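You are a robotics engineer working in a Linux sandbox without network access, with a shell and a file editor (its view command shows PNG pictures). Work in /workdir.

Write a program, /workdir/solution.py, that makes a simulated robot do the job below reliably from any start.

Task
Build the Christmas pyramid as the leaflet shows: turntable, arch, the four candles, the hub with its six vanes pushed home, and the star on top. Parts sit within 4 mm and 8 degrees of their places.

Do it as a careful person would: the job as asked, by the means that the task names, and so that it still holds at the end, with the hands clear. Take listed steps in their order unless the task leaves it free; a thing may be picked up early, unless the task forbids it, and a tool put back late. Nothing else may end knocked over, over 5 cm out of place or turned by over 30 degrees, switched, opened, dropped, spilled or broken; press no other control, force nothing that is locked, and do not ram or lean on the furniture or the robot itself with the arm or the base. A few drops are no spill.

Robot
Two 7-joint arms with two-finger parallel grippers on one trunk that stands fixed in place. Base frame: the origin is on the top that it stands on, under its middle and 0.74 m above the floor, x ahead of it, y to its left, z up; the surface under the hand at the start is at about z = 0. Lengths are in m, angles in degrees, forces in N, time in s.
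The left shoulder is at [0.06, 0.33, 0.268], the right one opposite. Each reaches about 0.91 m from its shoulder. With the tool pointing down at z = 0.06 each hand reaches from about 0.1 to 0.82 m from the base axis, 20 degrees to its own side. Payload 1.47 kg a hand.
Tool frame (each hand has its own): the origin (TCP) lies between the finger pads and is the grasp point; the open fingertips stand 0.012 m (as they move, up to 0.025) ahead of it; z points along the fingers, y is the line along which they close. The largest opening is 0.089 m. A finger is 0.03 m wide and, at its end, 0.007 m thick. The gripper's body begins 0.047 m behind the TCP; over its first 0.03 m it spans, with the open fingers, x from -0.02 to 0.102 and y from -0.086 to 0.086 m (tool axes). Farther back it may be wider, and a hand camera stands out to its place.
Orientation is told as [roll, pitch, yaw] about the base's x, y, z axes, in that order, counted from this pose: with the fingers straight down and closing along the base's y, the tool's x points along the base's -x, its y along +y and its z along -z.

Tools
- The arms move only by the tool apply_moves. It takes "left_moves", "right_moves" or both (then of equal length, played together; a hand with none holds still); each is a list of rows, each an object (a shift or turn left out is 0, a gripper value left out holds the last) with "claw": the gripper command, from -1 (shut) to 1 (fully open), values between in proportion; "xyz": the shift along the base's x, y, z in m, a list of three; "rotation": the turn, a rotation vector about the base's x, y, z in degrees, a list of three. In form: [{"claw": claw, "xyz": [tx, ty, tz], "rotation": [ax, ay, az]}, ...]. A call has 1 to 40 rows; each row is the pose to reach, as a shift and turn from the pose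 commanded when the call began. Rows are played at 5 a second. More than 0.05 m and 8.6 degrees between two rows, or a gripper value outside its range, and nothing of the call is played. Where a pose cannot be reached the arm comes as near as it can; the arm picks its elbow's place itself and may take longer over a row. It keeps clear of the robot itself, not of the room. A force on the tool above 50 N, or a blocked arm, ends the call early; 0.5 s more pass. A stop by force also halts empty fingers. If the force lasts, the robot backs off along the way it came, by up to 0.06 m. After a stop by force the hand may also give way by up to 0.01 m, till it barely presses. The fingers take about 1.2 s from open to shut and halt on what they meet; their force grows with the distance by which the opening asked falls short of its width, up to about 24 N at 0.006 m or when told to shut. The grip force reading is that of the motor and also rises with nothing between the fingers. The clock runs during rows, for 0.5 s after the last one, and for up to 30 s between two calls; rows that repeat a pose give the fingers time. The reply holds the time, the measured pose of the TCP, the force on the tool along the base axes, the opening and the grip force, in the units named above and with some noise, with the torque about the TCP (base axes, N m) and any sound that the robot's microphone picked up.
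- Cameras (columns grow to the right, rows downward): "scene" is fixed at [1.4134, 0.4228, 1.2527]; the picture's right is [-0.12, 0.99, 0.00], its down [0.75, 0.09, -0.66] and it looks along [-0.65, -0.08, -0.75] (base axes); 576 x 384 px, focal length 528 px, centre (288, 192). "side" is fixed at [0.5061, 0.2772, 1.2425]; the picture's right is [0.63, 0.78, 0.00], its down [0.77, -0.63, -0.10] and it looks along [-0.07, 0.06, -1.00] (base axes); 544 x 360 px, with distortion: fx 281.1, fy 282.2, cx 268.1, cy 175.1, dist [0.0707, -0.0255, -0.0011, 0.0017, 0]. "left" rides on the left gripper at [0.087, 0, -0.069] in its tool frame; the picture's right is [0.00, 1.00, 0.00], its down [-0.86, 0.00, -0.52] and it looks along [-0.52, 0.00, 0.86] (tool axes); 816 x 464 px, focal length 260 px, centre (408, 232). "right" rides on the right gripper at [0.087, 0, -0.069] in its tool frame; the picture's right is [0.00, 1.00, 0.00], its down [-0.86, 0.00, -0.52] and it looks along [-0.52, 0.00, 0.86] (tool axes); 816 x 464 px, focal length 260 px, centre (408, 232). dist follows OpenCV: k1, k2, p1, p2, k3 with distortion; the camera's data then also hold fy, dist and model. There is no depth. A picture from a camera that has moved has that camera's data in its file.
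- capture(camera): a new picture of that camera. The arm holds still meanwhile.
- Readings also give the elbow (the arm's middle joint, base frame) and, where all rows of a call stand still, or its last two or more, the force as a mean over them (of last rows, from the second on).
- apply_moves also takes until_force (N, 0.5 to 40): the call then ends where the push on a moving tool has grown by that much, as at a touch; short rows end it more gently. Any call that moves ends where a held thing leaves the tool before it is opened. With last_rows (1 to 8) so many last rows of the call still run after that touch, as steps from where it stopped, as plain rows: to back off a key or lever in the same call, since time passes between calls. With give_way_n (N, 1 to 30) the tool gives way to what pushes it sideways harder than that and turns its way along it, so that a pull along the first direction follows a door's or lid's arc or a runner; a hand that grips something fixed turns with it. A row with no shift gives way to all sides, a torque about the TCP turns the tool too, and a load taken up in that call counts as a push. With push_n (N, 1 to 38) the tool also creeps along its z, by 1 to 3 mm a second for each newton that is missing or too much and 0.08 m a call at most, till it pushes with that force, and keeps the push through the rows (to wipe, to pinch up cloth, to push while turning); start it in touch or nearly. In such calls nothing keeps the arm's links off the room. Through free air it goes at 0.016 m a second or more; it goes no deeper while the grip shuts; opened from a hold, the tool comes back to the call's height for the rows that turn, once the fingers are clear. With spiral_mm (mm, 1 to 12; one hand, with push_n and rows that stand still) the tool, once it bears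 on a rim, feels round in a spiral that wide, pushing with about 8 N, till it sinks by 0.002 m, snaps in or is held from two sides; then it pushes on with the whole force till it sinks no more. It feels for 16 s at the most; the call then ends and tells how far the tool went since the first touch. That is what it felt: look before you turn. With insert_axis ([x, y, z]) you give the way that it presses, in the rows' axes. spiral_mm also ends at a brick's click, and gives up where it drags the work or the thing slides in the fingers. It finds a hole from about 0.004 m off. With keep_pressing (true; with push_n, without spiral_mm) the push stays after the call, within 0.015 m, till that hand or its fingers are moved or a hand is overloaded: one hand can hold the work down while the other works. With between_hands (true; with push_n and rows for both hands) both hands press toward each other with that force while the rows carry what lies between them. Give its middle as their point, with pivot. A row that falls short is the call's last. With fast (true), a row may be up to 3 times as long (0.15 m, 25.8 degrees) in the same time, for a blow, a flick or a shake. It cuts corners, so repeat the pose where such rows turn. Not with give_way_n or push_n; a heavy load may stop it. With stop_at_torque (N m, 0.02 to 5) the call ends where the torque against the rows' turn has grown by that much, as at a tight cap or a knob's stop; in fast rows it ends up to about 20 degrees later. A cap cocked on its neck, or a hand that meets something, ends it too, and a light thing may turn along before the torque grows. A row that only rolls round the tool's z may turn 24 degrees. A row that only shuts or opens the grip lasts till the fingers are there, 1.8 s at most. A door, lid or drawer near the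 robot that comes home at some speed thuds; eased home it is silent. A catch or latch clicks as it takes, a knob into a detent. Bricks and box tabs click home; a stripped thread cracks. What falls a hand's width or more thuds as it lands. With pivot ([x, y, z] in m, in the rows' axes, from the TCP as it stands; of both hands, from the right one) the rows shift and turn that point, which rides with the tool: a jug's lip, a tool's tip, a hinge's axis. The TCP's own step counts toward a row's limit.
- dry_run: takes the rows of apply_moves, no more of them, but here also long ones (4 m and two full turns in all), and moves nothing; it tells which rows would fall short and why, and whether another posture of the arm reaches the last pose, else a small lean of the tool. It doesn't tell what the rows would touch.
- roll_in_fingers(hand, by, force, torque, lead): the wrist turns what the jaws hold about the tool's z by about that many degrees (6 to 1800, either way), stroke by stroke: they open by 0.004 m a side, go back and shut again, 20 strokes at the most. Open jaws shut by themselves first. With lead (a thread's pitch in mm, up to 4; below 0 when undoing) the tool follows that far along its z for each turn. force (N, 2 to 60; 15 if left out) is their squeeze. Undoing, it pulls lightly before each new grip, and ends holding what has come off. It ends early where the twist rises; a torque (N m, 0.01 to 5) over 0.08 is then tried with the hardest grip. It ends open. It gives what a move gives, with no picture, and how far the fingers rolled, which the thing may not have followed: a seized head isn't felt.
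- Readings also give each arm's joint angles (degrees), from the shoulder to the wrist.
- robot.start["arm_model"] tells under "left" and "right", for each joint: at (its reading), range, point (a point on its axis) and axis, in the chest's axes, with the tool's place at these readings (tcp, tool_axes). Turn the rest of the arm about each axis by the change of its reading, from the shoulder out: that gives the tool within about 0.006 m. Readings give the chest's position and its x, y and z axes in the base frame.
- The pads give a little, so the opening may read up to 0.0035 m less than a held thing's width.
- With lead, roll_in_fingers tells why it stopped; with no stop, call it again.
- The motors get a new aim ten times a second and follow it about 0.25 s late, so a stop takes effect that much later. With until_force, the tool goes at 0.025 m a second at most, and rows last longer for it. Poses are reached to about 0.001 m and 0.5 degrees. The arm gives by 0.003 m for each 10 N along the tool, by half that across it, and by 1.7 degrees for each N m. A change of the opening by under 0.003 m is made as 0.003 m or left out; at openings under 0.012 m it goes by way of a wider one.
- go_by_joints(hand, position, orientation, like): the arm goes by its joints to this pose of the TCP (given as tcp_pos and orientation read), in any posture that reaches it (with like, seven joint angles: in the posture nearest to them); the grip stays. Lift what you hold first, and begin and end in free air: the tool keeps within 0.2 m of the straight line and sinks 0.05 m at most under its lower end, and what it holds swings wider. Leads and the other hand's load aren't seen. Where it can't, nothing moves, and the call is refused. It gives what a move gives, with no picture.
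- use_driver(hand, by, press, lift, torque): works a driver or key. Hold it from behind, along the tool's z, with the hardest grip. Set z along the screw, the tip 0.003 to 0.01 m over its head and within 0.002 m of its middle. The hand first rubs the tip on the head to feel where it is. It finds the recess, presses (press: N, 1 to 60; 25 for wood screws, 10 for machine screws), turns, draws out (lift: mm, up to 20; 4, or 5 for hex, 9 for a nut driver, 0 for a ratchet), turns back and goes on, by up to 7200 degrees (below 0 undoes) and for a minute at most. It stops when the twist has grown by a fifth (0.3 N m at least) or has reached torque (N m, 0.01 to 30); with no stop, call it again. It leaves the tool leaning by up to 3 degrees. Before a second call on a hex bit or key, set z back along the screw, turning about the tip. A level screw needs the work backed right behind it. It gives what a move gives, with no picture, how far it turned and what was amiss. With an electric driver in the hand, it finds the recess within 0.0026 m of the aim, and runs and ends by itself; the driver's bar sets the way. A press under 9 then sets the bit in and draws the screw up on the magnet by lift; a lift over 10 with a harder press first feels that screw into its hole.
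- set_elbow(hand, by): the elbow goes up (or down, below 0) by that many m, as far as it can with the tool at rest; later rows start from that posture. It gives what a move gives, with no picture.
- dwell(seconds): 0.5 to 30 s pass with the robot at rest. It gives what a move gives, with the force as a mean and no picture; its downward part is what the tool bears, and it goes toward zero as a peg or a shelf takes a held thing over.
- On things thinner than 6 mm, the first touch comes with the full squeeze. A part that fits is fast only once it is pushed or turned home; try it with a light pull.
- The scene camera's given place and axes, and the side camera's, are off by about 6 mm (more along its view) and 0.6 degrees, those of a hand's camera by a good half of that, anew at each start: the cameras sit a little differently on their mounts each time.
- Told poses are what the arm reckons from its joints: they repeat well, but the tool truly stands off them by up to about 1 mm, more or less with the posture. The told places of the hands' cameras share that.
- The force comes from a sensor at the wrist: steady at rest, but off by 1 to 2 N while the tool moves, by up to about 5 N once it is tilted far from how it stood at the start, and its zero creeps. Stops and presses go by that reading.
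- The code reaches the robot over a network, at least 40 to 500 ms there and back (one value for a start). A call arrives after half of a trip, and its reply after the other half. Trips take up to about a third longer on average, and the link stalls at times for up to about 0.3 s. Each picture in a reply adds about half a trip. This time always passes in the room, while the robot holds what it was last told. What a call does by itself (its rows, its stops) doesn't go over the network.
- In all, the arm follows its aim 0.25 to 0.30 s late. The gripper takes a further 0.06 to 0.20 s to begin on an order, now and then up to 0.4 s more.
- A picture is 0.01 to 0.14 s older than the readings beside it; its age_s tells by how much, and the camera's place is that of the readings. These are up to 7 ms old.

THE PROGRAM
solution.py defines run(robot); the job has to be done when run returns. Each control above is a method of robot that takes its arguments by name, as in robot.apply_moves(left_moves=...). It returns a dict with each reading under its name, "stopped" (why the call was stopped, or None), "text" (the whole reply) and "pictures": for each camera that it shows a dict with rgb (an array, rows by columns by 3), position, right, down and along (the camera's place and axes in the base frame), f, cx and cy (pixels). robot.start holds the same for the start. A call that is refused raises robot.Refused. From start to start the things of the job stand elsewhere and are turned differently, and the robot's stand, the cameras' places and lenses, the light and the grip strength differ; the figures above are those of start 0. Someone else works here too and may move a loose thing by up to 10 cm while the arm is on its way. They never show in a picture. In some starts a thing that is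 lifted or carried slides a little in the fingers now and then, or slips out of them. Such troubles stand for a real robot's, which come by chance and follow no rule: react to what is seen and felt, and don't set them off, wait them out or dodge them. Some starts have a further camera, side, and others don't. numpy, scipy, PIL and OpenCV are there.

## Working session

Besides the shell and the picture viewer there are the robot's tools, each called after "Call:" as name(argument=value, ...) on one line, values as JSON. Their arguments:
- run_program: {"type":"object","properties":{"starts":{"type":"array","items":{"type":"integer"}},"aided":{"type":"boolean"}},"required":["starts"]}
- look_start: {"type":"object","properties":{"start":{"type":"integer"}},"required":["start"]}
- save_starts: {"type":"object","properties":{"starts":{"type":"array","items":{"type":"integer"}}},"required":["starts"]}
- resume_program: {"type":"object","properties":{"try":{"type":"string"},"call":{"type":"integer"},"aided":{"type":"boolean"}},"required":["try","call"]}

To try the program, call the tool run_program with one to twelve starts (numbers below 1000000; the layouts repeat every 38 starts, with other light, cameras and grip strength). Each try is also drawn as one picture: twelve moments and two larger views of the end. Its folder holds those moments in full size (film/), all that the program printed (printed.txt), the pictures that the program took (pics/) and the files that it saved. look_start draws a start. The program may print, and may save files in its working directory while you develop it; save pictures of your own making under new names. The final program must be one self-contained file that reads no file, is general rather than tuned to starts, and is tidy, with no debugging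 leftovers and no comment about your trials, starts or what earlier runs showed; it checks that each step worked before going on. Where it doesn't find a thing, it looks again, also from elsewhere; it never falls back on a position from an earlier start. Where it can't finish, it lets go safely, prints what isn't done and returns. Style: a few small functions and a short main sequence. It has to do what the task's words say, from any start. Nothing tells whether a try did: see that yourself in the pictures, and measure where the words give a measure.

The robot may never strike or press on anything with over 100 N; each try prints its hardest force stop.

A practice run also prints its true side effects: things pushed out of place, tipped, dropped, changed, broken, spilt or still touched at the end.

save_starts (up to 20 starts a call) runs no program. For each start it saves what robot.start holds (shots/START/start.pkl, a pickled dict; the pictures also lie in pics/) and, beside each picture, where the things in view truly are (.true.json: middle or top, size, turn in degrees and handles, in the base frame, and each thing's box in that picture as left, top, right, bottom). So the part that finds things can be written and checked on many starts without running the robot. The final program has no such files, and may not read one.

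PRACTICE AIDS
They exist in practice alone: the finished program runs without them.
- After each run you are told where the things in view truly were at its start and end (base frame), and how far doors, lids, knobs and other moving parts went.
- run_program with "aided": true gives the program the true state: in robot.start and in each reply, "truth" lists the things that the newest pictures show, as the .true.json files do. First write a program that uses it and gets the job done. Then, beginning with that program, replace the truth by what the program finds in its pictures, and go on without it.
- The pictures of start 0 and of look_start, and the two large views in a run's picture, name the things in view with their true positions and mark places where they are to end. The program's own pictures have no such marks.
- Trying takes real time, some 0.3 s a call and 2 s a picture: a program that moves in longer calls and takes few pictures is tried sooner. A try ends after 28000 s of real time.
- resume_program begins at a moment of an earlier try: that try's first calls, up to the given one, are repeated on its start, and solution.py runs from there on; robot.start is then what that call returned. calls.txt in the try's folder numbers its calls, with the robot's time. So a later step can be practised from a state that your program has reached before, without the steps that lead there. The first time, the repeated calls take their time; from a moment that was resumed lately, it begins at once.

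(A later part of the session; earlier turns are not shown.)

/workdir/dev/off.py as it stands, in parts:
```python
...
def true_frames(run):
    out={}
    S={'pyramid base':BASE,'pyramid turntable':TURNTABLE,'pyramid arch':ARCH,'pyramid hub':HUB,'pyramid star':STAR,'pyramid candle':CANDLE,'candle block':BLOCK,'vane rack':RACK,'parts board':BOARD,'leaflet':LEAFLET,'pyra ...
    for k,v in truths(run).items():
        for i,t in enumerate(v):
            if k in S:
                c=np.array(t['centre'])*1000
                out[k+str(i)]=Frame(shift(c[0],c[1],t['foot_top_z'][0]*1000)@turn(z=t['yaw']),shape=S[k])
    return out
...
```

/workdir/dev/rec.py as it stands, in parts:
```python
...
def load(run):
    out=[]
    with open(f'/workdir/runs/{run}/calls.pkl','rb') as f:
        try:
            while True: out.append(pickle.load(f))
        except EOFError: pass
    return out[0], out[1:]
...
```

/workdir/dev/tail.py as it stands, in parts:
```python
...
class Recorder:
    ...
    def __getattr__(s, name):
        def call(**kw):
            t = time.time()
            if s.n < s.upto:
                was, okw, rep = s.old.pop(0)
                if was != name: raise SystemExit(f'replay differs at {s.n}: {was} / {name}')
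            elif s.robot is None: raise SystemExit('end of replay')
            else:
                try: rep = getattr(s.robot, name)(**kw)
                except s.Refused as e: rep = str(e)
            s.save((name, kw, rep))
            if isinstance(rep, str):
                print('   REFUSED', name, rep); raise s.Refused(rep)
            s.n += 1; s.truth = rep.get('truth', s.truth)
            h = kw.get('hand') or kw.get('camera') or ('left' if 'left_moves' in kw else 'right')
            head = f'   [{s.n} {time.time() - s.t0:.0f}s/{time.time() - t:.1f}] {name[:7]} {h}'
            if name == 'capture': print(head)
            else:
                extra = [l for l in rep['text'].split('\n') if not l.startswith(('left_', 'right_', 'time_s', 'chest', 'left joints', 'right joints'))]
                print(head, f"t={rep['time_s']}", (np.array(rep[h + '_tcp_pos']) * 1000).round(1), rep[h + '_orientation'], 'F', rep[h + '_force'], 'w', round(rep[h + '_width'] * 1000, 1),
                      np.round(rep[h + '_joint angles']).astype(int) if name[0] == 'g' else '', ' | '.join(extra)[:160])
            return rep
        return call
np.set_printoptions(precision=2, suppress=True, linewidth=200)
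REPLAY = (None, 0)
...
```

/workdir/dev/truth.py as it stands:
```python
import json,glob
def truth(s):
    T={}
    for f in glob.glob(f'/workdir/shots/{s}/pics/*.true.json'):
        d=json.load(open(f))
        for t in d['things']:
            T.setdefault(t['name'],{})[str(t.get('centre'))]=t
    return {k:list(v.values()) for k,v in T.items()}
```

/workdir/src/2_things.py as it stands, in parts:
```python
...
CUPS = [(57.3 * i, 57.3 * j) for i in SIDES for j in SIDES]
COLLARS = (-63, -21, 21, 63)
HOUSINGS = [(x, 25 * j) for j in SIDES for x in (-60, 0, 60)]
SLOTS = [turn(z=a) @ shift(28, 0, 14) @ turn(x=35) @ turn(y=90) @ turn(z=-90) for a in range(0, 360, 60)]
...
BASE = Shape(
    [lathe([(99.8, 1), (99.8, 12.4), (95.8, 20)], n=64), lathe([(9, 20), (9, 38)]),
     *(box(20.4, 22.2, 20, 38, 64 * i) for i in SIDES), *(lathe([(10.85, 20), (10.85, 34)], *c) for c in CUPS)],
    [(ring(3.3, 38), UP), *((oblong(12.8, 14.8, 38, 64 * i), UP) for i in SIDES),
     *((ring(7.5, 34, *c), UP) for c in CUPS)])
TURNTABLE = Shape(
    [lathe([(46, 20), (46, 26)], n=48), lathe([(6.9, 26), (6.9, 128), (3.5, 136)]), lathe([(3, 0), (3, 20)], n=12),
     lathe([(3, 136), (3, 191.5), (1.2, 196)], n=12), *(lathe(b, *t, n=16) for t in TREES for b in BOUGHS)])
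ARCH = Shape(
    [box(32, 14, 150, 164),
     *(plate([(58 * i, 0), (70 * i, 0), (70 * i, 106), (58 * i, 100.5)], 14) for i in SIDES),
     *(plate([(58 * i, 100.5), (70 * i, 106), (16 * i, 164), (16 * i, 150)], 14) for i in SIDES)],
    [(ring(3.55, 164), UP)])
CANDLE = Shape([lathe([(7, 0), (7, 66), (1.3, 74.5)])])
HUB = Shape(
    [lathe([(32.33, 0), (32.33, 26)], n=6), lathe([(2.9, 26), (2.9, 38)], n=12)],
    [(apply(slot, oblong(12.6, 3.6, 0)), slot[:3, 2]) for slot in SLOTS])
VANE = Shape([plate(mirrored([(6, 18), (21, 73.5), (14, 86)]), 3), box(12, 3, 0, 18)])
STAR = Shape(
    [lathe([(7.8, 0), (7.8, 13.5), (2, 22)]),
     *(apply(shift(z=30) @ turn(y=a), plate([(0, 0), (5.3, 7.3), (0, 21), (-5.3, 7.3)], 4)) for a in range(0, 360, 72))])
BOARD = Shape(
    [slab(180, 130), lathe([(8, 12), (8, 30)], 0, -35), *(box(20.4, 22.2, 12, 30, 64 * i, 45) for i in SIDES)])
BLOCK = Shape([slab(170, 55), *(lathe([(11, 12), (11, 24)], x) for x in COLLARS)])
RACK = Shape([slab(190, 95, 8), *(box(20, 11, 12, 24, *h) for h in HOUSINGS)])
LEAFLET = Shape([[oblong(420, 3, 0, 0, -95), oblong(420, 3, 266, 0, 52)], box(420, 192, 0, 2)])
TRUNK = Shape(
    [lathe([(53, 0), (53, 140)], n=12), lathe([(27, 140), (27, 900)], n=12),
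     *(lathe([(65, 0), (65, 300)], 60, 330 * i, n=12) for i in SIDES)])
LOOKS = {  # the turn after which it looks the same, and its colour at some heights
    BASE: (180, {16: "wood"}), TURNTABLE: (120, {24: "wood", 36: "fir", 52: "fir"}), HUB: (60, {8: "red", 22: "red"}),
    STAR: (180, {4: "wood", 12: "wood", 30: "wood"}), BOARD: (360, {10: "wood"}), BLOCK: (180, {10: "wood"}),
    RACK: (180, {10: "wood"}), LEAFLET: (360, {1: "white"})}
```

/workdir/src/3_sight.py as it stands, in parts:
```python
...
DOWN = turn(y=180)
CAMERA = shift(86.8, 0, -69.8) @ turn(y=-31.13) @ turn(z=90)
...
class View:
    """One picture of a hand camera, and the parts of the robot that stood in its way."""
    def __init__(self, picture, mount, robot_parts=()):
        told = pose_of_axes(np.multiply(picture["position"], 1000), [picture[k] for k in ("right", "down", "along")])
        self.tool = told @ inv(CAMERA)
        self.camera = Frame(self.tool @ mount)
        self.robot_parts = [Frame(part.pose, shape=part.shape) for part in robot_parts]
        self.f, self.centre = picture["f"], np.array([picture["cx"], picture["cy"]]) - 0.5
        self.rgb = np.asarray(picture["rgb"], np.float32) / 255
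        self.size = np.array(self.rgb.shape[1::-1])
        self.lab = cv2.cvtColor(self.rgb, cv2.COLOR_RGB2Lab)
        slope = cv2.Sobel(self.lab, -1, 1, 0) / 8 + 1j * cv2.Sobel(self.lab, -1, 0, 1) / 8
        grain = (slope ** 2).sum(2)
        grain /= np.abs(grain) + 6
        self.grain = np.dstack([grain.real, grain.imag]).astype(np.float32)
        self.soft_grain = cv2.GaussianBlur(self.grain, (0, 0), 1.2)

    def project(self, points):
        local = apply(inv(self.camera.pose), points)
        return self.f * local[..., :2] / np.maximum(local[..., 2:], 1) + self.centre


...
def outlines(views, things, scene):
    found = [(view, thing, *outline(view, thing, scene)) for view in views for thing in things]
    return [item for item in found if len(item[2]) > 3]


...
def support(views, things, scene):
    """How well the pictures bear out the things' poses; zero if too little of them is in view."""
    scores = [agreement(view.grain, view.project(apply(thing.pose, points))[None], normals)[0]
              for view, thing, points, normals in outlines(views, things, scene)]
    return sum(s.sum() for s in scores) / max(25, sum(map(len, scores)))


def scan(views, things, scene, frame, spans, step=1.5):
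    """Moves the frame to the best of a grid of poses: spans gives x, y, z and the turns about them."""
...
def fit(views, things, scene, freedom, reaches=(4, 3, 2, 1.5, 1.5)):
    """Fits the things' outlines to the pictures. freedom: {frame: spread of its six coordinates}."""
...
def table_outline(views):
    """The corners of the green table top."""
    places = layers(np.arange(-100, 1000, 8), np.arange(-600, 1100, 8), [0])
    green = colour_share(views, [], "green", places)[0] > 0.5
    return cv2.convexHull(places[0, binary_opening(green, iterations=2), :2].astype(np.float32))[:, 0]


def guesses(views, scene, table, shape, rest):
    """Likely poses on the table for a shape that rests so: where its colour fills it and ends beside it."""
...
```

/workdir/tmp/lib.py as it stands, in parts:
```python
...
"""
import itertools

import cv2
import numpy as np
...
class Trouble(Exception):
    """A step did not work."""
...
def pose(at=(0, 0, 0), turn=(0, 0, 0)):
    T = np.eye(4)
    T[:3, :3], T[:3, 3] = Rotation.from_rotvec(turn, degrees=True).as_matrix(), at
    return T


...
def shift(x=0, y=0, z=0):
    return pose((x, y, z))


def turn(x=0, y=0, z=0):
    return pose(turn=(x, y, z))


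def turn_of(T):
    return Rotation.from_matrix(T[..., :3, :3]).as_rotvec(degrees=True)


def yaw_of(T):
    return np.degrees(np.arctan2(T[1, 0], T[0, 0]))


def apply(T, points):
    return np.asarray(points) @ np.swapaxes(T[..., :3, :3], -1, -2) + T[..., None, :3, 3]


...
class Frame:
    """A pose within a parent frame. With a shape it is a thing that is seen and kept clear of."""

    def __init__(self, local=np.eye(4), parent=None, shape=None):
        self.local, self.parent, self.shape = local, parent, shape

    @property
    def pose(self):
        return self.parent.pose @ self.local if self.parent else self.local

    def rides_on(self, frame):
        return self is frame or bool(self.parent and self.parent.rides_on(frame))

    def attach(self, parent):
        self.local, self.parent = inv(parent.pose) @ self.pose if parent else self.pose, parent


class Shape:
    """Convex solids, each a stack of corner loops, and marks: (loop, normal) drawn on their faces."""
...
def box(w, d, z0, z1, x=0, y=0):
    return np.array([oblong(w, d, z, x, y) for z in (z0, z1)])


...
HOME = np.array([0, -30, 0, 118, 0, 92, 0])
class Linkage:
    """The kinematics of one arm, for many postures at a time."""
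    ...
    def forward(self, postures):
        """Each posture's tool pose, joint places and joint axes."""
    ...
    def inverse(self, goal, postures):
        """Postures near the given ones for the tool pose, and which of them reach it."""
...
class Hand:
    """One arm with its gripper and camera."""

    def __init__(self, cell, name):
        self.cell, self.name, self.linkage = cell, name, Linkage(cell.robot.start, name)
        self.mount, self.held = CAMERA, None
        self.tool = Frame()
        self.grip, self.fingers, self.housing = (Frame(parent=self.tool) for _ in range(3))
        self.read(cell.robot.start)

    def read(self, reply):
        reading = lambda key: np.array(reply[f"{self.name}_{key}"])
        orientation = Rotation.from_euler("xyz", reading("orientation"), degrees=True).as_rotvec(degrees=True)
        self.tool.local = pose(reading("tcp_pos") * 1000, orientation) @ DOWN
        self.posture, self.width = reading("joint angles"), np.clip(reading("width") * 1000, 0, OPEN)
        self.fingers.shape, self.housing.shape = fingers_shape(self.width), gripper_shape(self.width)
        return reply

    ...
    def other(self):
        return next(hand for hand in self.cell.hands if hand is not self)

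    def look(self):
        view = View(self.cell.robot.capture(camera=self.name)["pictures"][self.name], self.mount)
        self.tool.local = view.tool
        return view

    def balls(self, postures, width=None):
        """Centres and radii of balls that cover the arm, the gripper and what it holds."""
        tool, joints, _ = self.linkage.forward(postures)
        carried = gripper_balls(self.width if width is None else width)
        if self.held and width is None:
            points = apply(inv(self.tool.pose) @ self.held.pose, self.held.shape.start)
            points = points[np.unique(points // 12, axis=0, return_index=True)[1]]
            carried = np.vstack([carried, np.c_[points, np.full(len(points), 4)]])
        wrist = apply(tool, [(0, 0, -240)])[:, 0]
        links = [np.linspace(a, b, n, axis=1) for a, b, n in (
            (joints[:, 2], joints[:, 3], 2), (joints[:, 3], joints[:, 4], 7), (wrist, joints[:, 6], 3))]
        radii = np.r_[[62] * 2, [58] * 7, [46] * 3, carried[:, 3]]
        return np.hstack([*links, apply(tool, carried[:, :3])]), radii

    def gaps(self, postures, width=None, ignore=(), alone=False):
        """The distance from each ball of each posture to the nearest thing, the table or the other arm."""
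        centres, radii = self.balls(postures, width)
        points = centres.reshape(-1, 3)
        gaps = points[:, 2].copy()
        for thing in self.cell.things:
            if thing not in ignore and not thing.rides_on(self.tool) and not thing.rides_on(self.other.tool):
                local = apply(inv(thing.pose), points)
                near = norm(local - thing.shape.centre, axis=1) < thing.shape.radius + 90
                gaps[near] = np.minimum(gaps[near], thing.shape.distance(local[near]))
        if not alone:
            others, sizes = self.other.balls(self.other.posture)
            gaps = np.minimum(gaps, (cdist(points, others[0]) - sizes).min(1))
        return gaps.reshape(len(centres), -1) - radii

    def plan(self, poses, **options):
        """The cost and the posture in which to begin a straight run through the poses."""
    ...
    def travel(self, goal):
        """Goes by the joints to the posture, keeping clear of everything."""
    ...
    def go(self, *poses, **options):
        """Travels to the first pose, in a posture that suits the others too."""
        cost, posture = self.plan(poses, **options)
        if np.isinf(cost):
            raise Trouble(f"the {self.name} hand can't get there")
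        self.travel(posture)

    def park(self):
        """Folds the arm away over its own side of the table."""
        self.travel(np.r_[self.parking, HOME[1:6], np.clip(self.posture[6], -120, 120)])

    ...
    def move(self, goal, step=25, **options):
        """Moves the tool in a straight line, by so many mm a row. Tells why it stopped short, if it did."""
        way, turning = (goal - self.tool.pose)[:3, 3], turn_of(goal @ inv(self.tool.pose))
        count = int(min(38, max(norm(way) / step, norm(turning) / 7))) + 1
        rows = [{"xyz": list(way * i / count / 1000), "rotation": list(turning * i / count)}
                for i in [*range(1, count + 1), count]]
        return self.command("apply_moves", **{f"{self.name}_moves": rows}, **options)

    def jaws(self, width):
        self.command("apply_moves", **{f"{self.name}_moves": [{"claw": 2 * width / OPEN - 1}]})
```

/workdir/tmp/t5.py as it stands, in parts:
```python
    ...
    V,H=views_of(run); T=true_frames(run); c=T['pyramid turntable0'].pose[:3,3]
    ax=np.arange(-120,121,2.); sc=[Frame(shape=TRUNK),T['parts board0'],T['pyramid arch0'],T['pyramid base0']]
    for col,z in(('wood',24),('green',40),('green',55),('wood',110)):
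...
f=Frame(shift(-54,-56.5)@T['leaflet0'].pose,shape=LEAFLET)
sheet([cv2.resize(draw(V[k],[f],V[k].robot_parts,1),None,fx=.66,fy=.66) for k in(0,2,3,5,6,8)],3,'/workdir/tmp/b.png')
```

```bash
cd /workdir && python - <<'E'
p='src/4_motion.py'; s=open(p).read()
s=s.replace('''    def __init__(self, cell, name):
        self.cell, self.name, self.linkage = cell, name, Linkage(cell.robot.start, name)
        self.mount, self.held = CAMERA, None
        self.tool = Frame()
        self.grip, self.fingers, self.housing = (Frame(parent=self.tool) for _ in range(3))
''','''    def __init__(self, cell, name, parking):
        self.cell, self.name, self.linkage = cell, name, Linkage(cell.robot.start, name)
        self.parked = np.r_[parking, HOME[1:]]
        self.mount, self.held = CAMERA, None
        self.tool = Frame()
        self.grip, self.fingers, self.housing = (Frame(parent=self.tool) for _ in range(3))
''')
s=s.replace('''        view = View(self.cell.robot.capture(camera=self.name)["pictures"][self.name], self.mount)
        self.tool.local = view.tool
        return view
''','''        picture = self.cell.robot.capture(camera=self.name)["pictures"][self.name]
        view = View(picture, self.mount, [self.fingers, self.housing, self.other.fingers, self.other.housing])
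        self.tool.local = view.tool
        return view

    def calibrate(self, views):
        """Finds how the camera sits on its mount from the open fingers, which stay dark in all its views."""
        view = View({**views[0].picture, "rgb": np.max([view.picture["rgb"] for view in views], 0)}, CAMERA)
        fingers = [Frame(view.tool, shape=self.fingers.shape)]
        scan([view], fingers, [], view.camera, (12, 12, 24, 0, 0, 0), 1.2)
        fit([view], fingers, [], {view.camera: (5, 5, 5, 0.15, 0.15, 0.15)}, (2, 1.5, 1.5))
        self.mount = inv(view.tool) @ view.camera.pose
        for view in views:
            view.camera.local = view.tool @ self.mount
''')
s=s.replace('''            points = apply(inv(self.tool.pose) @ self.held.pose, self.held.shape.start)
''','''            points = np.linspace(self.held.shape.start, self.held.shape.end, 9).reshape(-1, 3)
            points = apply(inv(self.tool.pose) @ self.held.pose, points)
''')
s=s.replace("def gaps(self, postures, width=None, ignore=(), alone=False):","def gaps(self, postures, width=None, beside=None):")
s=s.replace("if thing not in ignore and not thing.rides_on(self.tool) and not thing.rides_on(self.other.tool):","if not thing.rides_on(self.tool):")
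s=s.replace('''        if not alone:
            others, sizes = self.other.balls(self.other.posture)
            gaps = np.minimum(gaps, (cdist(points, others[0]) - sizes).min(1))
''','''        others, sizes = self.other.balls(self.other.posture if beside is None else beside)
        gaps = np.minimum(gaps, (cdist(points, others[0]) - sizes).min(1))
''')
s=s.replace("self.travel(np.r_[self.parking, HOME[1:6], np.clip(self.posture[6], -120, 120)])","if np.abs(self.posture - self.parked)[:6].max() > 8:\n            self.travel(np.r_[self.parked[:6], np.clip(self.posture[6], -120, 120)])")
s=s.rstrip('\n')+'''

    def placing(self, goal):
        """The tool pose that brings the held part to the goal."""
        return goal @ inv(self.held.pose) @ self.tool.pose


'''
open(p,'w').write(s)
p='src/3_sight.py'; s=open(p).read()
s=s.replace("        self.tool = told @ inv(CAMERA)\n","        self.picture, self.tool = picture, told @ inv(CAMERA)\n")
open(p,'w').write(s)
p='src/1_geometry.py'; s=open(p).read()
s=s.replace("import itertools\n","import itertools\nfrom collections import namedtuple\n")
s=s.replace('''    def rides_on(self, frame):''','''    @property
    def chain(self):
        """This frame and those that carry it."""
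        return [self, *(self.parent.chain if self.parent else ())]

    def rides_on(self, frame):''').replace("return self is frame or bool(self.parent and self.parent.rides_on(frame))","return frame in self.chain")
s=s.replace('''def apply(T, points):''','''def tilt_of(T):
    return np.degrees(np.arccos(np.clip(T[2, 2], -1, 1)))


def level(T):
    """The pose set upright, if it leans only a little."""
    return shift(*T[:3, 3]) @ turn(z=yaw_of(T)) if tilt_of(T) < 10 else T


def apply(T, points):''')
open(p,'w').write(s)
E
cat > src/5_cell.py <<'E'
# ---------------------------------------------------------------- knowing where the things are

SURVEY = {"left": [(450, 400, -10), (480, 340, -100), (330, 250, -170), (470, 330, -260)],
          "right": [(400, 40, 100), (300, -80, 140), (320, -30, -160)]}
SEEN = 0.3
SLIDE, PLAY, SLIP = (2, 2, 0.7, 0.2, 0.2, 2), (0.4, 0.4, 0.4, 1.5, 1.5, 2), (1.5, 0.15, 1.5, 0.3, 2.5, 0.5)
OWN_CAMERA, OTHER_CAMERA = (0.1, 0.1, 0.1, 0.05, 0.05, 0.05), (2, 2, 2, 0.3, 0.3, 0.3)


class Cell:
    """The robot and the things around it."""

    def __init__(self, robot):
        self.robot, self.things = robot, [Frame(shape=TRUNK)]
        self.hands = self.left, self.right = Hand(self, "left", -35), Hand(self, "right", -10)

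    def survey(self, holders):
        """Looks over the table from above, calibrates the cameras and finds the holders' places."""
        self.things.append(Frame(shape=Shape([box(2000, 2000, 0, 270, 500)])))
        views = []
        for hand in self.hands:
            own = [hand.look(), *(self.look_down(hand, *spot) for spot in SURVEY[hand.name])]
            hand.calibrate(own)
            views += own
        self.things.pop()
        self.table = table_outline(views)
        for thing, *contents in holders:
            self.things += [thing, *contents]
            self.search(thing, views)

    def look_down(self, hand, x, y, yaw):
        hand.other.park()
        hand.go(shift(x, y, 320) @ turn(z=yaw) @ DOWN)
        return hand.look()

    def find(self, thing, views):
        """Places the thing, with all that it carries, where the views show it best. Tells if they do."""
        group = [other for other in self.things if other.rides_on(thing)]
        scene = [other for other in self.things if other not in group]
        shape, before = thing.shape, thing.local
        step, scores = np.clip(shape.radius / 30, 2, 6), [(0, before)]
        for height in (0, 12) if shape in KINDS else (0,):
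            for thing.local in guesses(views, scene, self.table, shape, shift(z=height)):
                spans = (2 * step, 2 * step, 0, 0, 0, LOOKS[shape][0] / 24)
                scores.append((scan(views, group, self.things, thing, spans, 0.75 * step), thing.local))
        thing.local = max(scores, key=lambda score: score[0])[1]
        scan(views, group, self.things, thing, (shape.radius / 2, 0, 0, 0, 0, 0))
        fit(views, group, self.things, {thing: (3, 3, 0.3, 0.01, 0.01, 3)})
        found = support(views, group, self.things) > SEEN
        print('find', NAMES[shape], thing.pose[:3, 3], round(yaw_of(thing.pose), 1), round(support(views, group, self.things), 2))  # DEV
        thing.local = thing.local if found else before
        return found

    def search(self, thing, views=()):
        """Finds the thing in the views, or in more of them from elsewhere."""
        views = list(views)
        spots = [(hand, x, y, yaw) for hand in self.hands if not hand.held for x, y, yaw in SURVEY[hand.name]]
        spots.sort(key=lambda spot: norm(thing.pose[:2, 3] - spot[1:3]))
        spots += [(hand, x, y, yaw + 180) for hand, x, y, yaw in spots]
        while not (views and self.find(thing, views)):
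            if not spots:
                raise Trouble(f"the {NAMES[thing.shape]} is not to be seen")
            try:
                views.append(self.look_down(*spots.pop(0)))
            except Trouble:
                continue

    def track(self, views, things, freedom, searches):
        """Fits the things to the views; each of the searches, {frame: spans}, is kept if it fits better."""
        fit(views, things, self.things, freedom)
        for frame, spans in searches.items():
            moved = [thing for thing in things if thing.rides_on(frame)]
            before, kept = support(views, moved, self.things), {each: each.local for each in freedom}
            scan(views, moved, self.things, frame, spans)
            fit(views, things, self.things, freedom)
            if support(views, moved, self.things) < before + 0.03:
                for each, each.local in kept.items():
                    pass

    def check(self, views, thing, also=(), freedom=None, searches=None):
        """Fits a thing and those that carry it to the views. Tells if they are all still there."""
        *carried, root = chain = [frame for frame in thing.chain if frame.shape]
        loose = root.parent or root
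        freedom = {loose: SLIDE if loose is root else OTHER_CAMERA[:3] + PLAY[3:], **dict.fromkeys(carried, PLAY),
                   views[0].camera: OWN_CAMERA, **{view.camera: OTHER_CAMERA for view in views[1:]}, **(freedom or {})}
        self.track(views, [*chain, *also], freedom, {loose: (6, 6, 0, 0, 0, 4), **(searches or {})})
        report(self, views, [*chain, *also])  # DEV
        return all(support(views, [each], self.things) > SEEN for each in (thing, root))


E
cat > src/6_job.py <<'E'
# ---------------------------------------------------------------- handling the parts

NUDGES = [(0, 0), (0, 0), (0.9, 0), (-0.9, 0), (0, 0.9), (0, -0.9), (1.8, 0), (-1.8, 0), (0, 1.8), (0, -1.8)]


def grasps(kind, pitch):
    """Tool poses in the part's frame."""
    return [shift(z=kind.height) @ turn(z=yaw) @ turn(y=pitch) @ DOWN @ shift(z=-10) for yaw in range(0, 360, kind.grasp_turn)]


def pick_run(part, grasp):
    tool = level(part.pose) @ grasp
    return tool @ shift(z=-60), tool, shift(z=40) @ tool


def place_run(part, seat, grasp):
    return seat @ shift(z=KINDS[part.shape].depth + 25) @ grasp, seat @ grasp, seat @ grasp @ shift(z=-45)


def choose(cell, part, seat, hands):
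    """The hand and the grasp that serve best to take the part and to seat it."""
    kind, options, known = KINDS[part.shape], [(np.inf,)], {}

    def cost(hand, run):
        key = hand, (np.round(run[1], 2) + 0).tobytes()
        if key not in known:
            known[key] = hand.plan(run, width=kind.opening, beside=None if hand.other.held else hand.other.parked)[0]
        return known[key]

    for pitch in (0, 20, -20, 40, -40):
        for hand, grasp in itertools.product(hands, grasps(kind, pitch)):
            total = abs(pitch) + cost(hand, pick_run(part, grasp))
            if total < min(options)[0]:
                total += min(cost(hand, place_run(part, seat.pose @ turn(z=spin), grasp)) for spin in range(0, 360, kind.seat_turn))
                options.append((total, len(options), hand, grasp))
        if min(options)[0] < 150:
            break
    if np.isinf(min(options)[0]):
        raise Trouble(f"no grasp suits the {NAMES[part.shape]}")
    print('choose', NAMES[part.shape], min(options)[2].name, round(min(options)[0]), 'pitch', pitch, len(known))  # DEV
    return min(options)[2:]


def take(hand, part, grasp):
    """Shuts the fingers on the part, which from then on rides with the tool."""
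    hand.jaws(0)
    if abs(hand.width - KINDS[part.shape].width) > 2.5:
        raise Trouble(f"the fingers missed the {NAMES[part.shape]}")
    hand.held, hand.grip.local = part, shift(z=10)
    part.parent, part.local = hand.grip, inv(grasp @ hand.grip.local)


def let_go(hand, onto=None):
    part, hand.held = hand.held, None
    part.attach(onto)
    hand.jaws(KINDS[part.shape].opening)


def pick(cell, hand, part, grasp):
    """Approaches the part by sight, grips it and lifts it."""
    kind = KINDS[part.shape]
    if not hand.other.held:
        hand.other.park()
    hand.jaws(kind.opening)
    hand.go(*pick_run(part, grasp))
    for back in (25, 0):
        view = hand.look()
        lean = {part: (0, 0, 0, 6, 4, 0)} if part.parent else {}
        if not cell.check([view], part, searches=lean):
            raise Trouble(f"the {NAMES[part.shape]} is not where it was")
        hand.move(level(part.pose) @ grasp @ shift(z=-25)) if back else None
        if not back and hand.move(level(part.pose) @ grasp, step=2.5, until_force=5):
            raise Trouble(f"the hand met something on its way to the {NAMES[part.shape]}")
    take(hand, part, grasp)
    hand.move(shift(z=40) @ hand.tool.pose, step=5)


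def aim(cell, hand, seat):
    """Sees how the held part lies in the fingers and where its seat is."""
    part = hand.held
    if hand.width < KINDS[part.shape].width - 2:
        raise Trouble(f"the {NAMES[part.shape]} slipped out of the fingers")
    views = [hand.look(), *([hand.other.look()] if hand.other.held else [])]
    if not cell.check(views, seat.parent, [part], {hand.grip: SLIP}, {hand.grip: (8, 0, 10, 0, 12, 0)}):
        raise Trouble(f"the {NAMES[seat.parent.shape]} is not where it was")


def insert(cell, hand, seat):
    """Brings the held part over its seat and feels it in."""
    part, kind = hand.held, KINDS[hand.held.shape]
    height = lambda: (inv(seat.pose) @ part.pose)[2, 3]
    runs = {spin: place_run(part, seat.pose @ turn(z=spin), inv(part.pose) @ hand.tool.pose) for spin in range(0, 360, kind.seat_turn)}
    spin = min(runs, key=lambda spin: hand.plan(runs[spin], width=kind.opening)[0])
    seat.local = seat.local @ turn(z=spin)
    hand.go(*runs[spin], width=kind.opening)
    hover = kind.depth + 5
    for nudge in NUDGES:
        for _ in range(3):
            aim(cell, hand, seat)
            off = norm((inv(seat.pose) @ part.pose)[:3, 3] - (0, 0, hover))
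            print('   off', (inv(seat.pose) @ part.pose)[:3, 3], turn_of(inv(seat.pose) @ part.pose), 'slip', hand.grip.local[:3, 3], turn_of(hand.grip.local))  # DEV
            hand.move(hand.placing(seat.pose @ shift(*nudge, hover)), step=8)
            if off < 3:
                break
        hand.move(hand.placing(seat.pose @ shift(*nudge, -kind.push / 2)), step=1, until_force=kind.push)
        print('   height', height())  # DEV
        if height() < 2:
            return
        hover = min(height(), kind.depth) + 5
        hand.move(hand.placing(seat.pose @ shift(*nudge, hover)), step=3)
    raise Trouble(f"the {NAMES[part.shape]} does not go in")


def release(cell, hand, seat):
    """Lets go of the part, backs away and looks whether it sits in its seat."""
    part = hand.held
    let_go(hand, seat.parent)
    part.local = seat.local
    hand.move(hand.tool.pose @ shift(z=-45), step=8)
    views = [hand.look(), *([hand.other.look()] if hand.other.held else [])]
    seen = cell.check(views, part, freedom={part: (0.4, 0.4, 3, 1.5, 1.5, 2)}, searches={part: (0, 0, 20, 0, 0, 0)})
    error = inv(seat.pose) @ part.pose
    print('   seated', error[:3, 3], turn_of(error))  # DEV
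    if not seen or norm(error[:3, 3]) > 2.5 or tilt_of(error) > 6:
        raise Trouble(f"the {NAMES[part.shape]} does not sit in its place")


def install(cell, part, seat, hands):
    print('=====', NAMES[part.shape])  # DEV
    hand, grasp = choose(cell, part, seat, hands)
    pick(cell, hand, part, grasp)
    insert(cell, hand, seat)
    release(cell, hand, seat)


# ---------------------------------------------------------------- the vanes

def hub_hold(hub, bearing):
    """The tool pose that holds the hub by its top edge, with the camera beside the slot at that bearing."""
    return shift(*hub.pose[:3, 3]) @ turn(z=bearing + 150) @ shift(z=43) @ DOWN


def offer_slot(cell, hub, slot, bearing):
    """The right hand turns the hub till the slot faces the bearing, and keeps hold of it."""
    hand, shaft = cell.right, cell.turntable
    facing = lambda: np.degrees(np.arctan2(*(hub.pose @ slot)[1::-1, 2]))
    if hand.held:
        let_go(hand, shaft)
        hand.move(shift(z=22) @ hand.tool.pose, step=8)
        hand.move(shift(z=22) @ hub_hold(hub, facing()))
    else:
        hand.jaws(KINDS[HUB].opening)
        hand.go(shift(z=30) @ hub_hold(hub, facing()), hub_hold(hub, facing()), hub_hold(hub, bearing))
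    if not cell.check([hand.look()], hub, freedom={hub: (2, 2, 1, 1.5, 1.5, 3)}, searches={hub: (4, 4, 0, 0, 0, 30)}):
        raise Trouble("the hub is not where it was")
    hand.move(shift(z=12) @ hub_hold(hub, facing()))
    hand.move(hub_hold(hub, facing()), step=1.5, until_force=4)
    take(hand, hub, inv(level(hub.pose)) @ hand.tool.pose)
    hand.move(hub_hold(hub, bearing))


def choose_bearing(cell, hub):
    """The side from which the left hand gets at the hub best while the right one holds it."""
    def cost(bearing):
        holding, posture = cell.right.plan([hub_hold(hub, bearing + a) for a in (0, -30, -60)], width=60, beside=cell.left.parked)
        seat = shift(*hub.pose[:3, 3]) @ turn(z=bearing) @ SLOTS[0] @ shift(z=-15)
        runs = [place_run(Frame(shape=VANE), seat, grasp) for grasp in grasps(KINDS[VANE], 0)]
        return holding + min(cell.left.plan(run, width=25, beside=posture)[0] for run in runs)
    print({b: round(min(cost(b), 9999)) for b in range(-15, 91, 15)})  # DEV
    return min(range(-15, 91, 5), key=cost)


def fit_vanes(cell, hub, vanes):
    bearing = choose_bearing(cell, hub)
    first = round((bearing - 30 - yaw_of(hub.pose)) / 60)
    cell.left.park()
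    for i, vane in enumerate(vanes):
        slot = SLOTS[(first - i) % 6]
        offer_slot(cell, hub, slot, bearing)
        install(cell, vane, Frame(slot @ shift(z=-15), hub), [cell.left])
    let_go(cell.right, cell.turntable)
    cell.right.move(shift(z=30) @ cell.right.tool.pose, step=8)


# ---------------------------------------------------------------- the job

def run(robot):
    cell = Cell(robot)
    base, leaflet, rack, block, board, turntable, hub, star = (
        Frame(shift(z=-999), shape=shape) for shape in (BASE, LEAFLET, RACK, BLOCK, BOARD, TURNTABLE, HUB, STAR))
    arch = Frame(shift(0, 45, 12), board, ARCH)
    candles = [Frame(shift(x, 0, 12), block, CANDLE) for x in COLLARS]
    vanes = [Frame(shift(x, y, 12), rack, VANE) for x, y in HOUSINGS]
    cell.turntable = turntable
    cell.survey([[base], [leaflet], [rack, *vanes], [block, *candles], [board, arch], [turntable], [hub], [star]])
    install(cell, turntable, Frame(shift(z=22), base), cell.hands)
    install(cell, arch, Frame(shift(z=20), base), cell.hands)
    for candle, cup in zip(candles, CUPS):
        install(cell, candle, Frame(shift(*cup, 20), base), cell.hands)
    install(cell, hub, Frame(shift(z=176), turntable), cell.hands)
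    fit_vanes(cell, hub, vanes)
    install(cell, star, Frame(shift(z=26), hub), cell.hands)
    for hand in cell.hands:
        hand.park()
E
python - <<'E'
p='/workdir/src/2_things.py'; s=open(p).read()
s=s.rstrip('\n')+'''
NAMES = {BASE: "base", TURNTABLE: "turntable", ARCH: "arch", CANDLE: "candle", HUB: "hub", VANE: "vane", STAR: "star",
         BOARD: "parts board", BLOCK: "candle block", RACK: "vane rack", LEAFLET: "leaflet"}

# How a part is handled: its width and the opening for it, the height of the grip, the turns between
# equal grasps and between equal seatings, how deep it goes into its seat and with what push (N).
Kind = namedtuple("Kind", "width opening height grasp_turn seat_turn depth push")
KINDS = {TURNTABLE: Kind(6, 45, 183, 30, 30, 16, 3), ARCH: Kind(14, 45, 158, 180, 180, 48, 5),
         CANDLE: Kind(14, 36, 58, 30, 30, 14, 5), HUB: Kind(56, 76, 20, 60, 30, 20, 3),
         VANE: Kind(3, 25, 68, 180, 180, 15, 8), STAR: Kind(4, 30, 36, 180, 60, 12, 3)}


'''
open(p,'w').write(s)
p='/workdir/dev/tail.py'; s=open(p).read()
s=s.replace("np.set_printoptions","""def report(cell, views, things):
    out = []
    for t in things:
        near = [np.array(x['centre']) * 1000 for x in cell.robot.truth if x['name'].endswith(NAMES[t.shape])]
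        c = apply(t.pose, [t.shape.centre])[0]
        e = min((c - n for n in near), key=norm).round(1) if near else ''
        out.append(f"{NAMES[t.shape]} {support(views, [t], cell.things):.2f} {t.pose[:3, 3].round(1)} y{yaw_of(t.pose):.1f} t{tilt_of(t.pose):.1f} e{e}")
    print('   see', ' | '.join(out))
    if os.environ.get('DRAW', '1') == '1':
        ims = []
        for v in views:
            im = cv2.resize(np.asarray(v.picture['rgb']), None, fx=2, fy=2, interpolation=cv2.INTER_CUBIC)
            for _, t, p, n in outlines([v], things, cell.things):
                for q in (v.project(apply(t.pose, p)) + .5) * 2 - .5:
                    cv2.circle(im, (int(q[0] * 16), int(q[1] * 16)), 8, (0, 255, 255), -1, cv2.LINE_AA, 4)
            ims.append(im)
        cv2.imwrite(f'fit_{cell.robot.n:03d}.jpg', np.vstack(ims)[..., ::-1], [cv2.IMWRITE_JPEG_QUALITY, 85])
np.set_printoptions""",1)
open(p,'w').write(s)
E
cat > dev/mk.sh <<'E'
#!/bin/bash
# mk.sh [run calls]: development build, optionally fast-forwarding through the first calls of a recorded try
cd /workdir
cat src/[1-6]*.py dev/tail.py > solution.py
cat src/[1-6]*.py > tmp/lib.py
if [ -n "$1" ]; then sed -i "s#^REPLAY = .*#REPLAY = ('/workdir/runs/$1/calls.pkl', $2)#" solution.py; fi
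python -m py_compile solution.py
E
chmod +x dev/mk.sh; dev/mk.sh; df -h /workdir | tail -1; du -sh runs
```

```text
/dev/vda        252G  2.1G   80G   3% /
427M	runs
```

```bash
cd /workdir && cat > dev/fake.py <<'E'
# kinematic stand-in: true places, no pictures; checks that the planner finds its way in every layout
import sys,time,pickle,io,contextlib,traceback; sys.path.insert(0,'/workdir/dev'); sys.path.insert(0,'/workdir/tmp')
import lib; from lib import *; from truth import truth
np.set_printoptions(precision=1, suppress=True, linewidth=200)
class Fake:
    class Refused(Exception): pass
    def __init__(s,k):
        s.start=pickle.load(open(f'/workdir/shots/{k}/start.pkl','rb')); s.k=k; s.t=0; s.n=0; s.worst=[]
        s.L={h:Linkage(s.start,h) for h in('left','right')}; s.q={h:np.array(s.start[h+'_joint angles']) for h in s.L}; s.w={h:88.7 for h in s.L}
        s.start={**s.start,**s.reply()}
    def reply(s):
        r={'stopped':None}
        for h in s.L:
            T=s.L[h].forward(s.q[h])[0][0]
            r[h+'_tcp_pos']=T[:3,3]/1000; r[h+'_orientation']=Rotation.from_matrix((T@DOWN)[:3,:3]).as_euler('xyz',degrees=True); r[h+'_joint angles']=s.q[h]; r[h+'_width']=s.w[h]/1000; r[h+'_force']=[0,0,0]
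        return r
    def go_by_joints(s,hand,position,orientation,like):
        s.t+=np.abs(s.q[hand]-like).max()/45+1; s.n+=1; s.q[hand]=np.array(like)
        if VERB: print('     go',hand,np.round(like),np.array(position)*1000)
        return s.reply()
    def apply_moves(s,**kw):
        for h in s.L:
            rows=kw.get(h+'_moves',[]); T0=s.L[h].forward(s.q[h])[0][0]
            for r in rows:
                if 'claw' in r:
                    s.w[h]=(r['claw']+1)/2*89
                    if s.w[h]<1:
                        t=min((t for t in s.cell.things if t.shape in KINDS),key=lambda t:norm(apply(t.pose,[(0,0,KINDS[t.shape].height)])-T0[:3,3])); s.w[h]=KINDS[t.shape].width
                if 'xyz' in r:
                    G=pose(T0[:3,3]+np.array(r['xyz'])*1000,r['rotation']); G[:3,:3]=G[:3,:3]@T0[:3,:3]
                    q,ok=s.L[h].inverse(G,s.q[h]); s.q[h]=q[0]
                    if not ok[0]: s.worst.append('short '+h)
            s.t+=len(rows)*.2+.25
        s.n+=1
        return s.reply()
def survey(self,holders):
    T=truth(self.robot.k); self.robot.cell=self
    f=lambda t:shift(*(np.array(t['centre'][:2])*1000),t['foot_top_z'][0]*1000)@turn(z=t['yaw'])
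    for thing,*contents in holders:
        self.things+=[thing,*contents]; n=NAMES[thing.shape]
        if thing.shape is RACK:
            P=np.array([t['centre'] for t in T['pyramid vane']])*1000; yaw=T['pyramid vane'][0]['yaw']+90; thing.local=shift(*P.mean(0)[:2])@turn(z=yaw)
        elif thing.shape is BLOCK:
            P=np.array([t['centre'] for t in T['pyramid candle']])*1000; thing.local=shift(*P.mean(0)[:2])@turn(z=T['pyramid candle'][0]['yaw'])
        elif thing.shape is BOARD:
            thing.local=f(T['pyramid arch'][0])@shift(0,-45,-12)
        else: thing.local=f(T[[k for k in T if k.endswith(n)][0]][0])
    if hasattr(self,'surveyed'): self.surveyed()
Cell.survey=survey; Cell.check=lambda *a,**k:True; Hand.look=lambda s:None
VERB='-v' in sys.argv
for k in map(int,[a for a in sys.argv[1:] if a!='-v']):
    r=Fake(k); t=time.time(); out=io.StringIO(); err=''
    try:
        with contextlib.redirect_stdout(sys.stdout if VERB else out): lib.run(r)
    except Trouble as e: err='TROUBLE '+str(e)
    except Exception: err=traceback.format_exc()
    L=out.getvalue().split('\n')
    print(k,f'{time.time()-t:.0f}s sim {r.t:.0f} n {r.n}',' '.join(l.split()[1][:2]+l.split()[2][0].upper()+l.split()[3]+('' if l.split()[5]=='0' else '/'+l.split()[5]) for l in L if l.startswith('choose')),[l for l in L if l.startswith(('{','Not','Trouble'))],set(r.worst) or '',err,flush=True)
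E
export OMP_NUM_THREADS=1 OPENBLAS_NUM_THREADS=1; timeout 550 python dev/fake.py -v 2 2>&1 | grep -v "off \[\|height\|seated" | head -120
```

```text
2 0s sim 0 n 0  []  Traceback (most recent call last):
  File "/workdir/dev/fake.py", line 54, in <module>
    with contextlib.redirect_stdout(sys.stdout if VERB else out): lib.run(r)
                                                                  ~~~~~~~^^^
  File "/workdir/tmp/lib.py", line 972, in run
    cell.survey([[base], [leaflet], [rack, *vanes], [block, *candles], [board, arch], [turntable], [hub], [star]])
    ~~~~~~~~~~~^^^^^^^^^^^^^^^^^^^^^^^^^^^^^^^^^^^^^^^^^^^^^^^^^^^^^^^^^^^^^^^^^^^^^^^^^^^^^^^^^^^^^^^^^^^^^^^^^^^
  File "/workdir/dev/fake.py", line 47, in survey
    else: thing.local=f(T[[k for k in T if k.endswith(n)][0]][0])
                          ~~~~~~~~~~~~~~~~~~~~~~~~~~~~~~~^^^
IndexError: list index out of range
```

```bash
cd /workdir && python - <<'E'
import sys; sys.path.insert(0,'dev')
from truth import truth
from collections import Counter
C=Counter()
for k in range(38):
    T=truth(k); C.update(T.keys())
    if 'pyramid base' in T: print(k,T['pyramid base'][0]['centre'],T['pyramid base'][0]['yaw'],end=' | ')
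print(C)
E
ls shots/2 shots/2/pics; python -c "
import json;d=json.load(open('/workdir/shots/2/pics/000_scene.true.json'));print(d.keys());print([t['name'] for t in d['things']]); print({k:v for k,v in d.items() if k!='things'})"
```

```text
2 [0.4, 0.237, 0.019] 45.0 | 5 [0.4, 0.237, 0.019] 45.0 | 6 [0.4, 0.237, 0.019] 45.0 | 7 [0.4, 0.237, 0.019] 45.0 | 9 [0.4, 0.237, 0.019] 45.0 | 10 [0.4, 0.237, 0.019] 45.0 | 13 [0.4, 0.237, 0.019] 45.0 | 17 [0.4, 0.237, 0.019] 45.0 | 18 [0.4, 0.237, 0.019] 45.0 | 20 [0.4, 0.237, 0.019] 45.0 | 24 [0.4, 0.237, 0.019] 45.0 | 28 [0.4, 0.237, 0.019] 45.0 | 29 [0.4, 0.237, 0.019] 45.0 | 30 [0.4, 0.237, 0.019] 45.0 | 34 [0.4, 0.237, 0.019] 45.0 | 35 [0.4, 0.237, 0.019] 45.0 | 37 [0.4, 0.237, 0.019] 45.0 | Counter({'pyramid turntable': 38, 'pyramid arch': 38, 'pyramid hub': 38, 'pyramid star': 38, 'pyramid vane': 38, 'pyramid candle': 38, 'leaflet': 30, 'candle block': 25, 'pyramid base': 17, 'parts board': 4})
shots/2:
pics
start.pkl

shots/2/pics:
000_left.json
000_left.png
000_left.true.json
000_right.json
000_right.png
000_right.true.json
000_scene.json
000_scene.png
000_scene.true.json
000_side.json
000_side.png
000_side.true.json
dict_keys(['time_s', 'things'])
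['pyramid turntable', 'pyramid arch', 'pyramid hub', 'pyramid star', 'pyramid vane', 'pyramid vane', 'pyramid vane', 'pyramid vane', 'pyramid vane', 'pyramid vane', 'pyramid candle', 'pyramid candle', 'pyramid candle', 'pyramid candle', 'pyramid base', 'candle block']
{'time_s': 0.0}
```

```bash
cd /workdir && python - <<'E'
p='dev/fake.py'; s=open(p).read()
s=s.replace("    f=lambda t:","    T.setdefault('pyramid base',[{'centre':[.364,.201] if self.robot.k==23 else [.4,.237],'yaw':45,'foot_top_z':[0]}]); T.setdefault('leaflet',[{'centre':[.54,.681],'yaw':53,'foot_top_z':[0]}])\n    f=lambda t:")
open(p,'w').write(s)
E
export OMP_NUM_THREADS=1 OPENBLAS_NUM_THREADS=1; timeout 550 python dev/fake.py -v 2 2>&1 | grep -v "off \[\|height\|seated" | head -120
```

```text
===== turntable
choose turntable right 16 pitch 0 48
     go left [-35. -30.   0. 118.   0.  92. 120.] [317.9 510.3 390.7]
     go right [  43.   49.   -0.   40.    0.   91. -113.] [554. 129. 253.]
     go right [  59.   43.   -0.   50.    0.   87. -106.] [400. 237. 256.]
===== arch
choose arch left 74 pitch 0 8
     go right [ -10.  -30.    0.  118.    0.   92. -106.] [ 369.8 -384.7  390.8]
     go left [ 71. -48.   0. 153.   0.  74. 124.] [141.  98. 240.]
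     go left [ 15. -12.  -0.  80.  -0. 112.  60.] [400. 237. 521.]
     go left [ 15. -24.  -0. 135.  -0.  69.  60.] [400. 237. 261.]
===== candle
choose candle left 53 pitch 0 36
     go left [ -9.  -7.   1. 115.   0.  73.  36.] [495.9 397.  290. ]
     go left [ -9.   1.   1. 131.  -0.  48.  36.] [496. 397. 140.]
     go left [ 28. -18.  -1. 109.  -0.  89. -18.] [400.  156.  386.8]
     go left [ 28.  -8.  -1. 144.  -0.  44. -18.] [400. 156. 127.]
===== candle
choose candle left 96 pitch 0 36
     go left [ 28. -19.  -1. 127.  -0.  71. -18.] [399.9 156.  280.5]
     go left [-12.   7.  -0. 123.   0.  49.   3.] [525.7 426.7 140. ]
     go left [  4. -38.   9. 123.   6.  95. 147.] [319. 237. 387.]
     go left [  6. -39.  13. 155.   9.  64. 147.] [319. 237. 197.]
     go left [  6. -32.  14. 163.  10.  49. 147.] [319. 237. 127.]
===== candle
choose candle left 65 pitch 0 36
     go left [  6. -40.  13. 155.   9.  64. 147.] [318.8 237.  200.5]
     go left [  4. -38.   9. 123.   6.  95. 147.] [318.8 237.  390.5]
     go left [-15.  14.   0. 115.  -0.  51.  61.] [555.3 456.3 140. ]
     go left [ 13.  -9.  -1. 119.  -0.  70. -32.] [481. 237. 277.]
     go left [ 13.   1.  -1. 134.   0.  45. -33.] [481. 237. 127.]
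===== candle
choose candle left 58 pitch 0 36
     go left [-17.  20.   0. 106.  -0.  54. -32.] [585. 486. 140.]
     go left [ -7. -30.   0. 118.   0.  92.  53.] [372.2 369.7 390.7]
     go left [  1. -16.   1. 152.   0.  44. 137.] [400. 318. 127.]
===== hub
choose hub left 42 pitch 0 36
     go left [  1. -27.   1. 134.   0.  73. 137.] [399.9 318.  280.5]
     go left [ 41.  -1.   0. 116.   0.  65. 130.] [412.  26. 240.]
     go left [ 41.  11.   0. 128.  -0.  41. 130.] [412.  26.  90.]
     go left [ 15. -24.  -0. 122.   0.  83. 120.] [400.  237.  342.9]
     go left [ 15. -24.  -0. 133.   0.  71. 120.] [400. 237. 273.]
{-15: 9999, 0: 9999, 15: 9999, 30: 9999, 45: 9999, 60: 9999, 75: 9999, 90: 9999}
     go left [-35. -30.   0. 118.   0.  92. 120.] [317.9 510.3 390.7]
     go right [ 59.  44.   0.  46.  -0.  90. 104.] [400. 237. 271.]
===== vane
2 8s sim 201 n 106  []  TROUBLE no grasp suits the vane
```

```bash
cd /workdir && sed -i 's/for a in (0, -30, -60)\], width=60,/for a in (0, -30, -60)], width=76,/' src/6_job.py && dev/mk.sh; export OMP_NUM_THREADS=1 OPENBLAS_NUM_THREADS=1; timeout 550 python dev/fake.py -v 2 2>&1 | grep -v "off \[\|height\|seated" | tail -n +44 | head -70
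```

```text
{-15: 9999, 0: 9999, 15: 9999, 30: 9999, 45: 91, 60: 94, 75: 9999, 90: 9999}
     go left [-35. -30.   0. 118.   0.  92. 120.] [317.9 510.3 390.7]
     go right [58. 44.  1. 46. -1. 90. 44.] [400. 237. 271.]
===== vane
choose vane left 99 pitch 0 4
     go left [-25.  39.  38.  83. -25.  66.  88.] [679.6 304.1 150. ]
     go left [-22.  36.  40.  66. -22.  85.  85.] [679.5 304.1 280. ]
     go left [-20.  14.   2.  90.  21. 116. -17.] [444.5 360.  309.5]
     go left [-22.  58.   4.  63.  41. 140. -17.] [492.6 329.6 212. ]
===== vane
choose vane left 69 pitch 0 4
     go left [-12.   9.   3.  94.   9.  97.  27.] [496.4 361.1 294.9]
     go left [-7. 38.  6. 77. -4. 66. 70.] [699.1 360.9 150. ]
     go left [-6. 37.  6. 57. -4. 86. 70.] [699.  360.9 280. ]
     go left [-22.  58.   4.  63.  41. 140. -17.] [492.6 329.6 212.1]
===== vane
choose vane left 64 pitch 0 4
     go left [-14.  10.   2.  91.  10.  98.  24.] [502.3 381.4 299. ]
     go left [-9. 44.  3. 67. -2. 70. 64.] [718.7 417.6 150. ]
     go left [-9. 47.  3. 39. -2. 94. 64.] [718.6 417.6 280. ]
     go left [-22.  58.   4.  63.  41. 140. -17.] [492.6 329.7 212.1]
===== vane
choose vane left 83 pitch 0 4
     go left [-25.  48.   7.  45.  78. 155.  27.] [493.3 330.4 472.1]
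     go left [-21.  26.  26.  99. -13.  59.  80.] [632.3 320.4 150. ]
     go left [-14.   6.   7. 100.   7.  95.  32.] [479.1 348.5 278.7]
     go left [-18.  26.  31.  58. -13.  99.  79.] [632.3 320.4 390. ]
     go left [-22.  58.   4.  63.  41. 140. -17.] [492.6 329.7 212.1]
===== vane
choose vane left 63 pitch 0 4
     go left [-12.   6.   1.  98.  10.  96.  25.] [484.4 367.9 290.6]
     go left [-5. 28.  0. 93. -0. 60. 67.] [651.9 377.1 150. ]
     go left [-12.   7.   1.  98.  10.  95.  25.] [485.6 368.2 285.7]
     go left [ -5.  32.   1.  46.  -0. 102.  67.] [651.7 377.1 389.9]
     go left [-22.  58.   4.  63.  41. 140. -17.] [492.6 329.7 212.2]
===== vane
choose vane left 63 pitch 0 4
     go left [-15.   8.   0.  96.  11.  97.  22.] [489.1 388.9 293.5]
     go left [-8. 33. -3. 84.  2. 63. 60.] [671.4 433.9 150. ]
     go left [-8. 31. -3. 67.  1. 83. 61.] [671.3 433.9 280. ]
     go left [-22.  58.   4.  63.  41. 140. -17.] [492.6 329.7 212.2]
===== star
choose star left 102 pitch 20 14
     go right [-10. -30.   0. 118.   0.  92.  45.] [ 369.9 -384.8  390.8]
     go left [-24.  48.   6.  58.  56. 150.   2.] [493.3 330.4 362.2]
     go left [ 64.  19.  -1. 118.  30.  42. -95.] [ 253.2 -168.4  101.8]
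     go left [ 40. -30.   0. 118.   0.  92. -47.] [299.5 125.8 390.7]
     go left [ 15. -42.   0. 146.  -0.  56.   0.] [396.7 238.  306.6]
     go left [ 15. -49.   0. 138.  -0.  71.   0.] [358.6 248.1 376. ]
     go left [-35. -30.   0. 118.   0.  92.   0.] [317.9 510.4 390.7]
2 10s sim 455 n 246  []  
```

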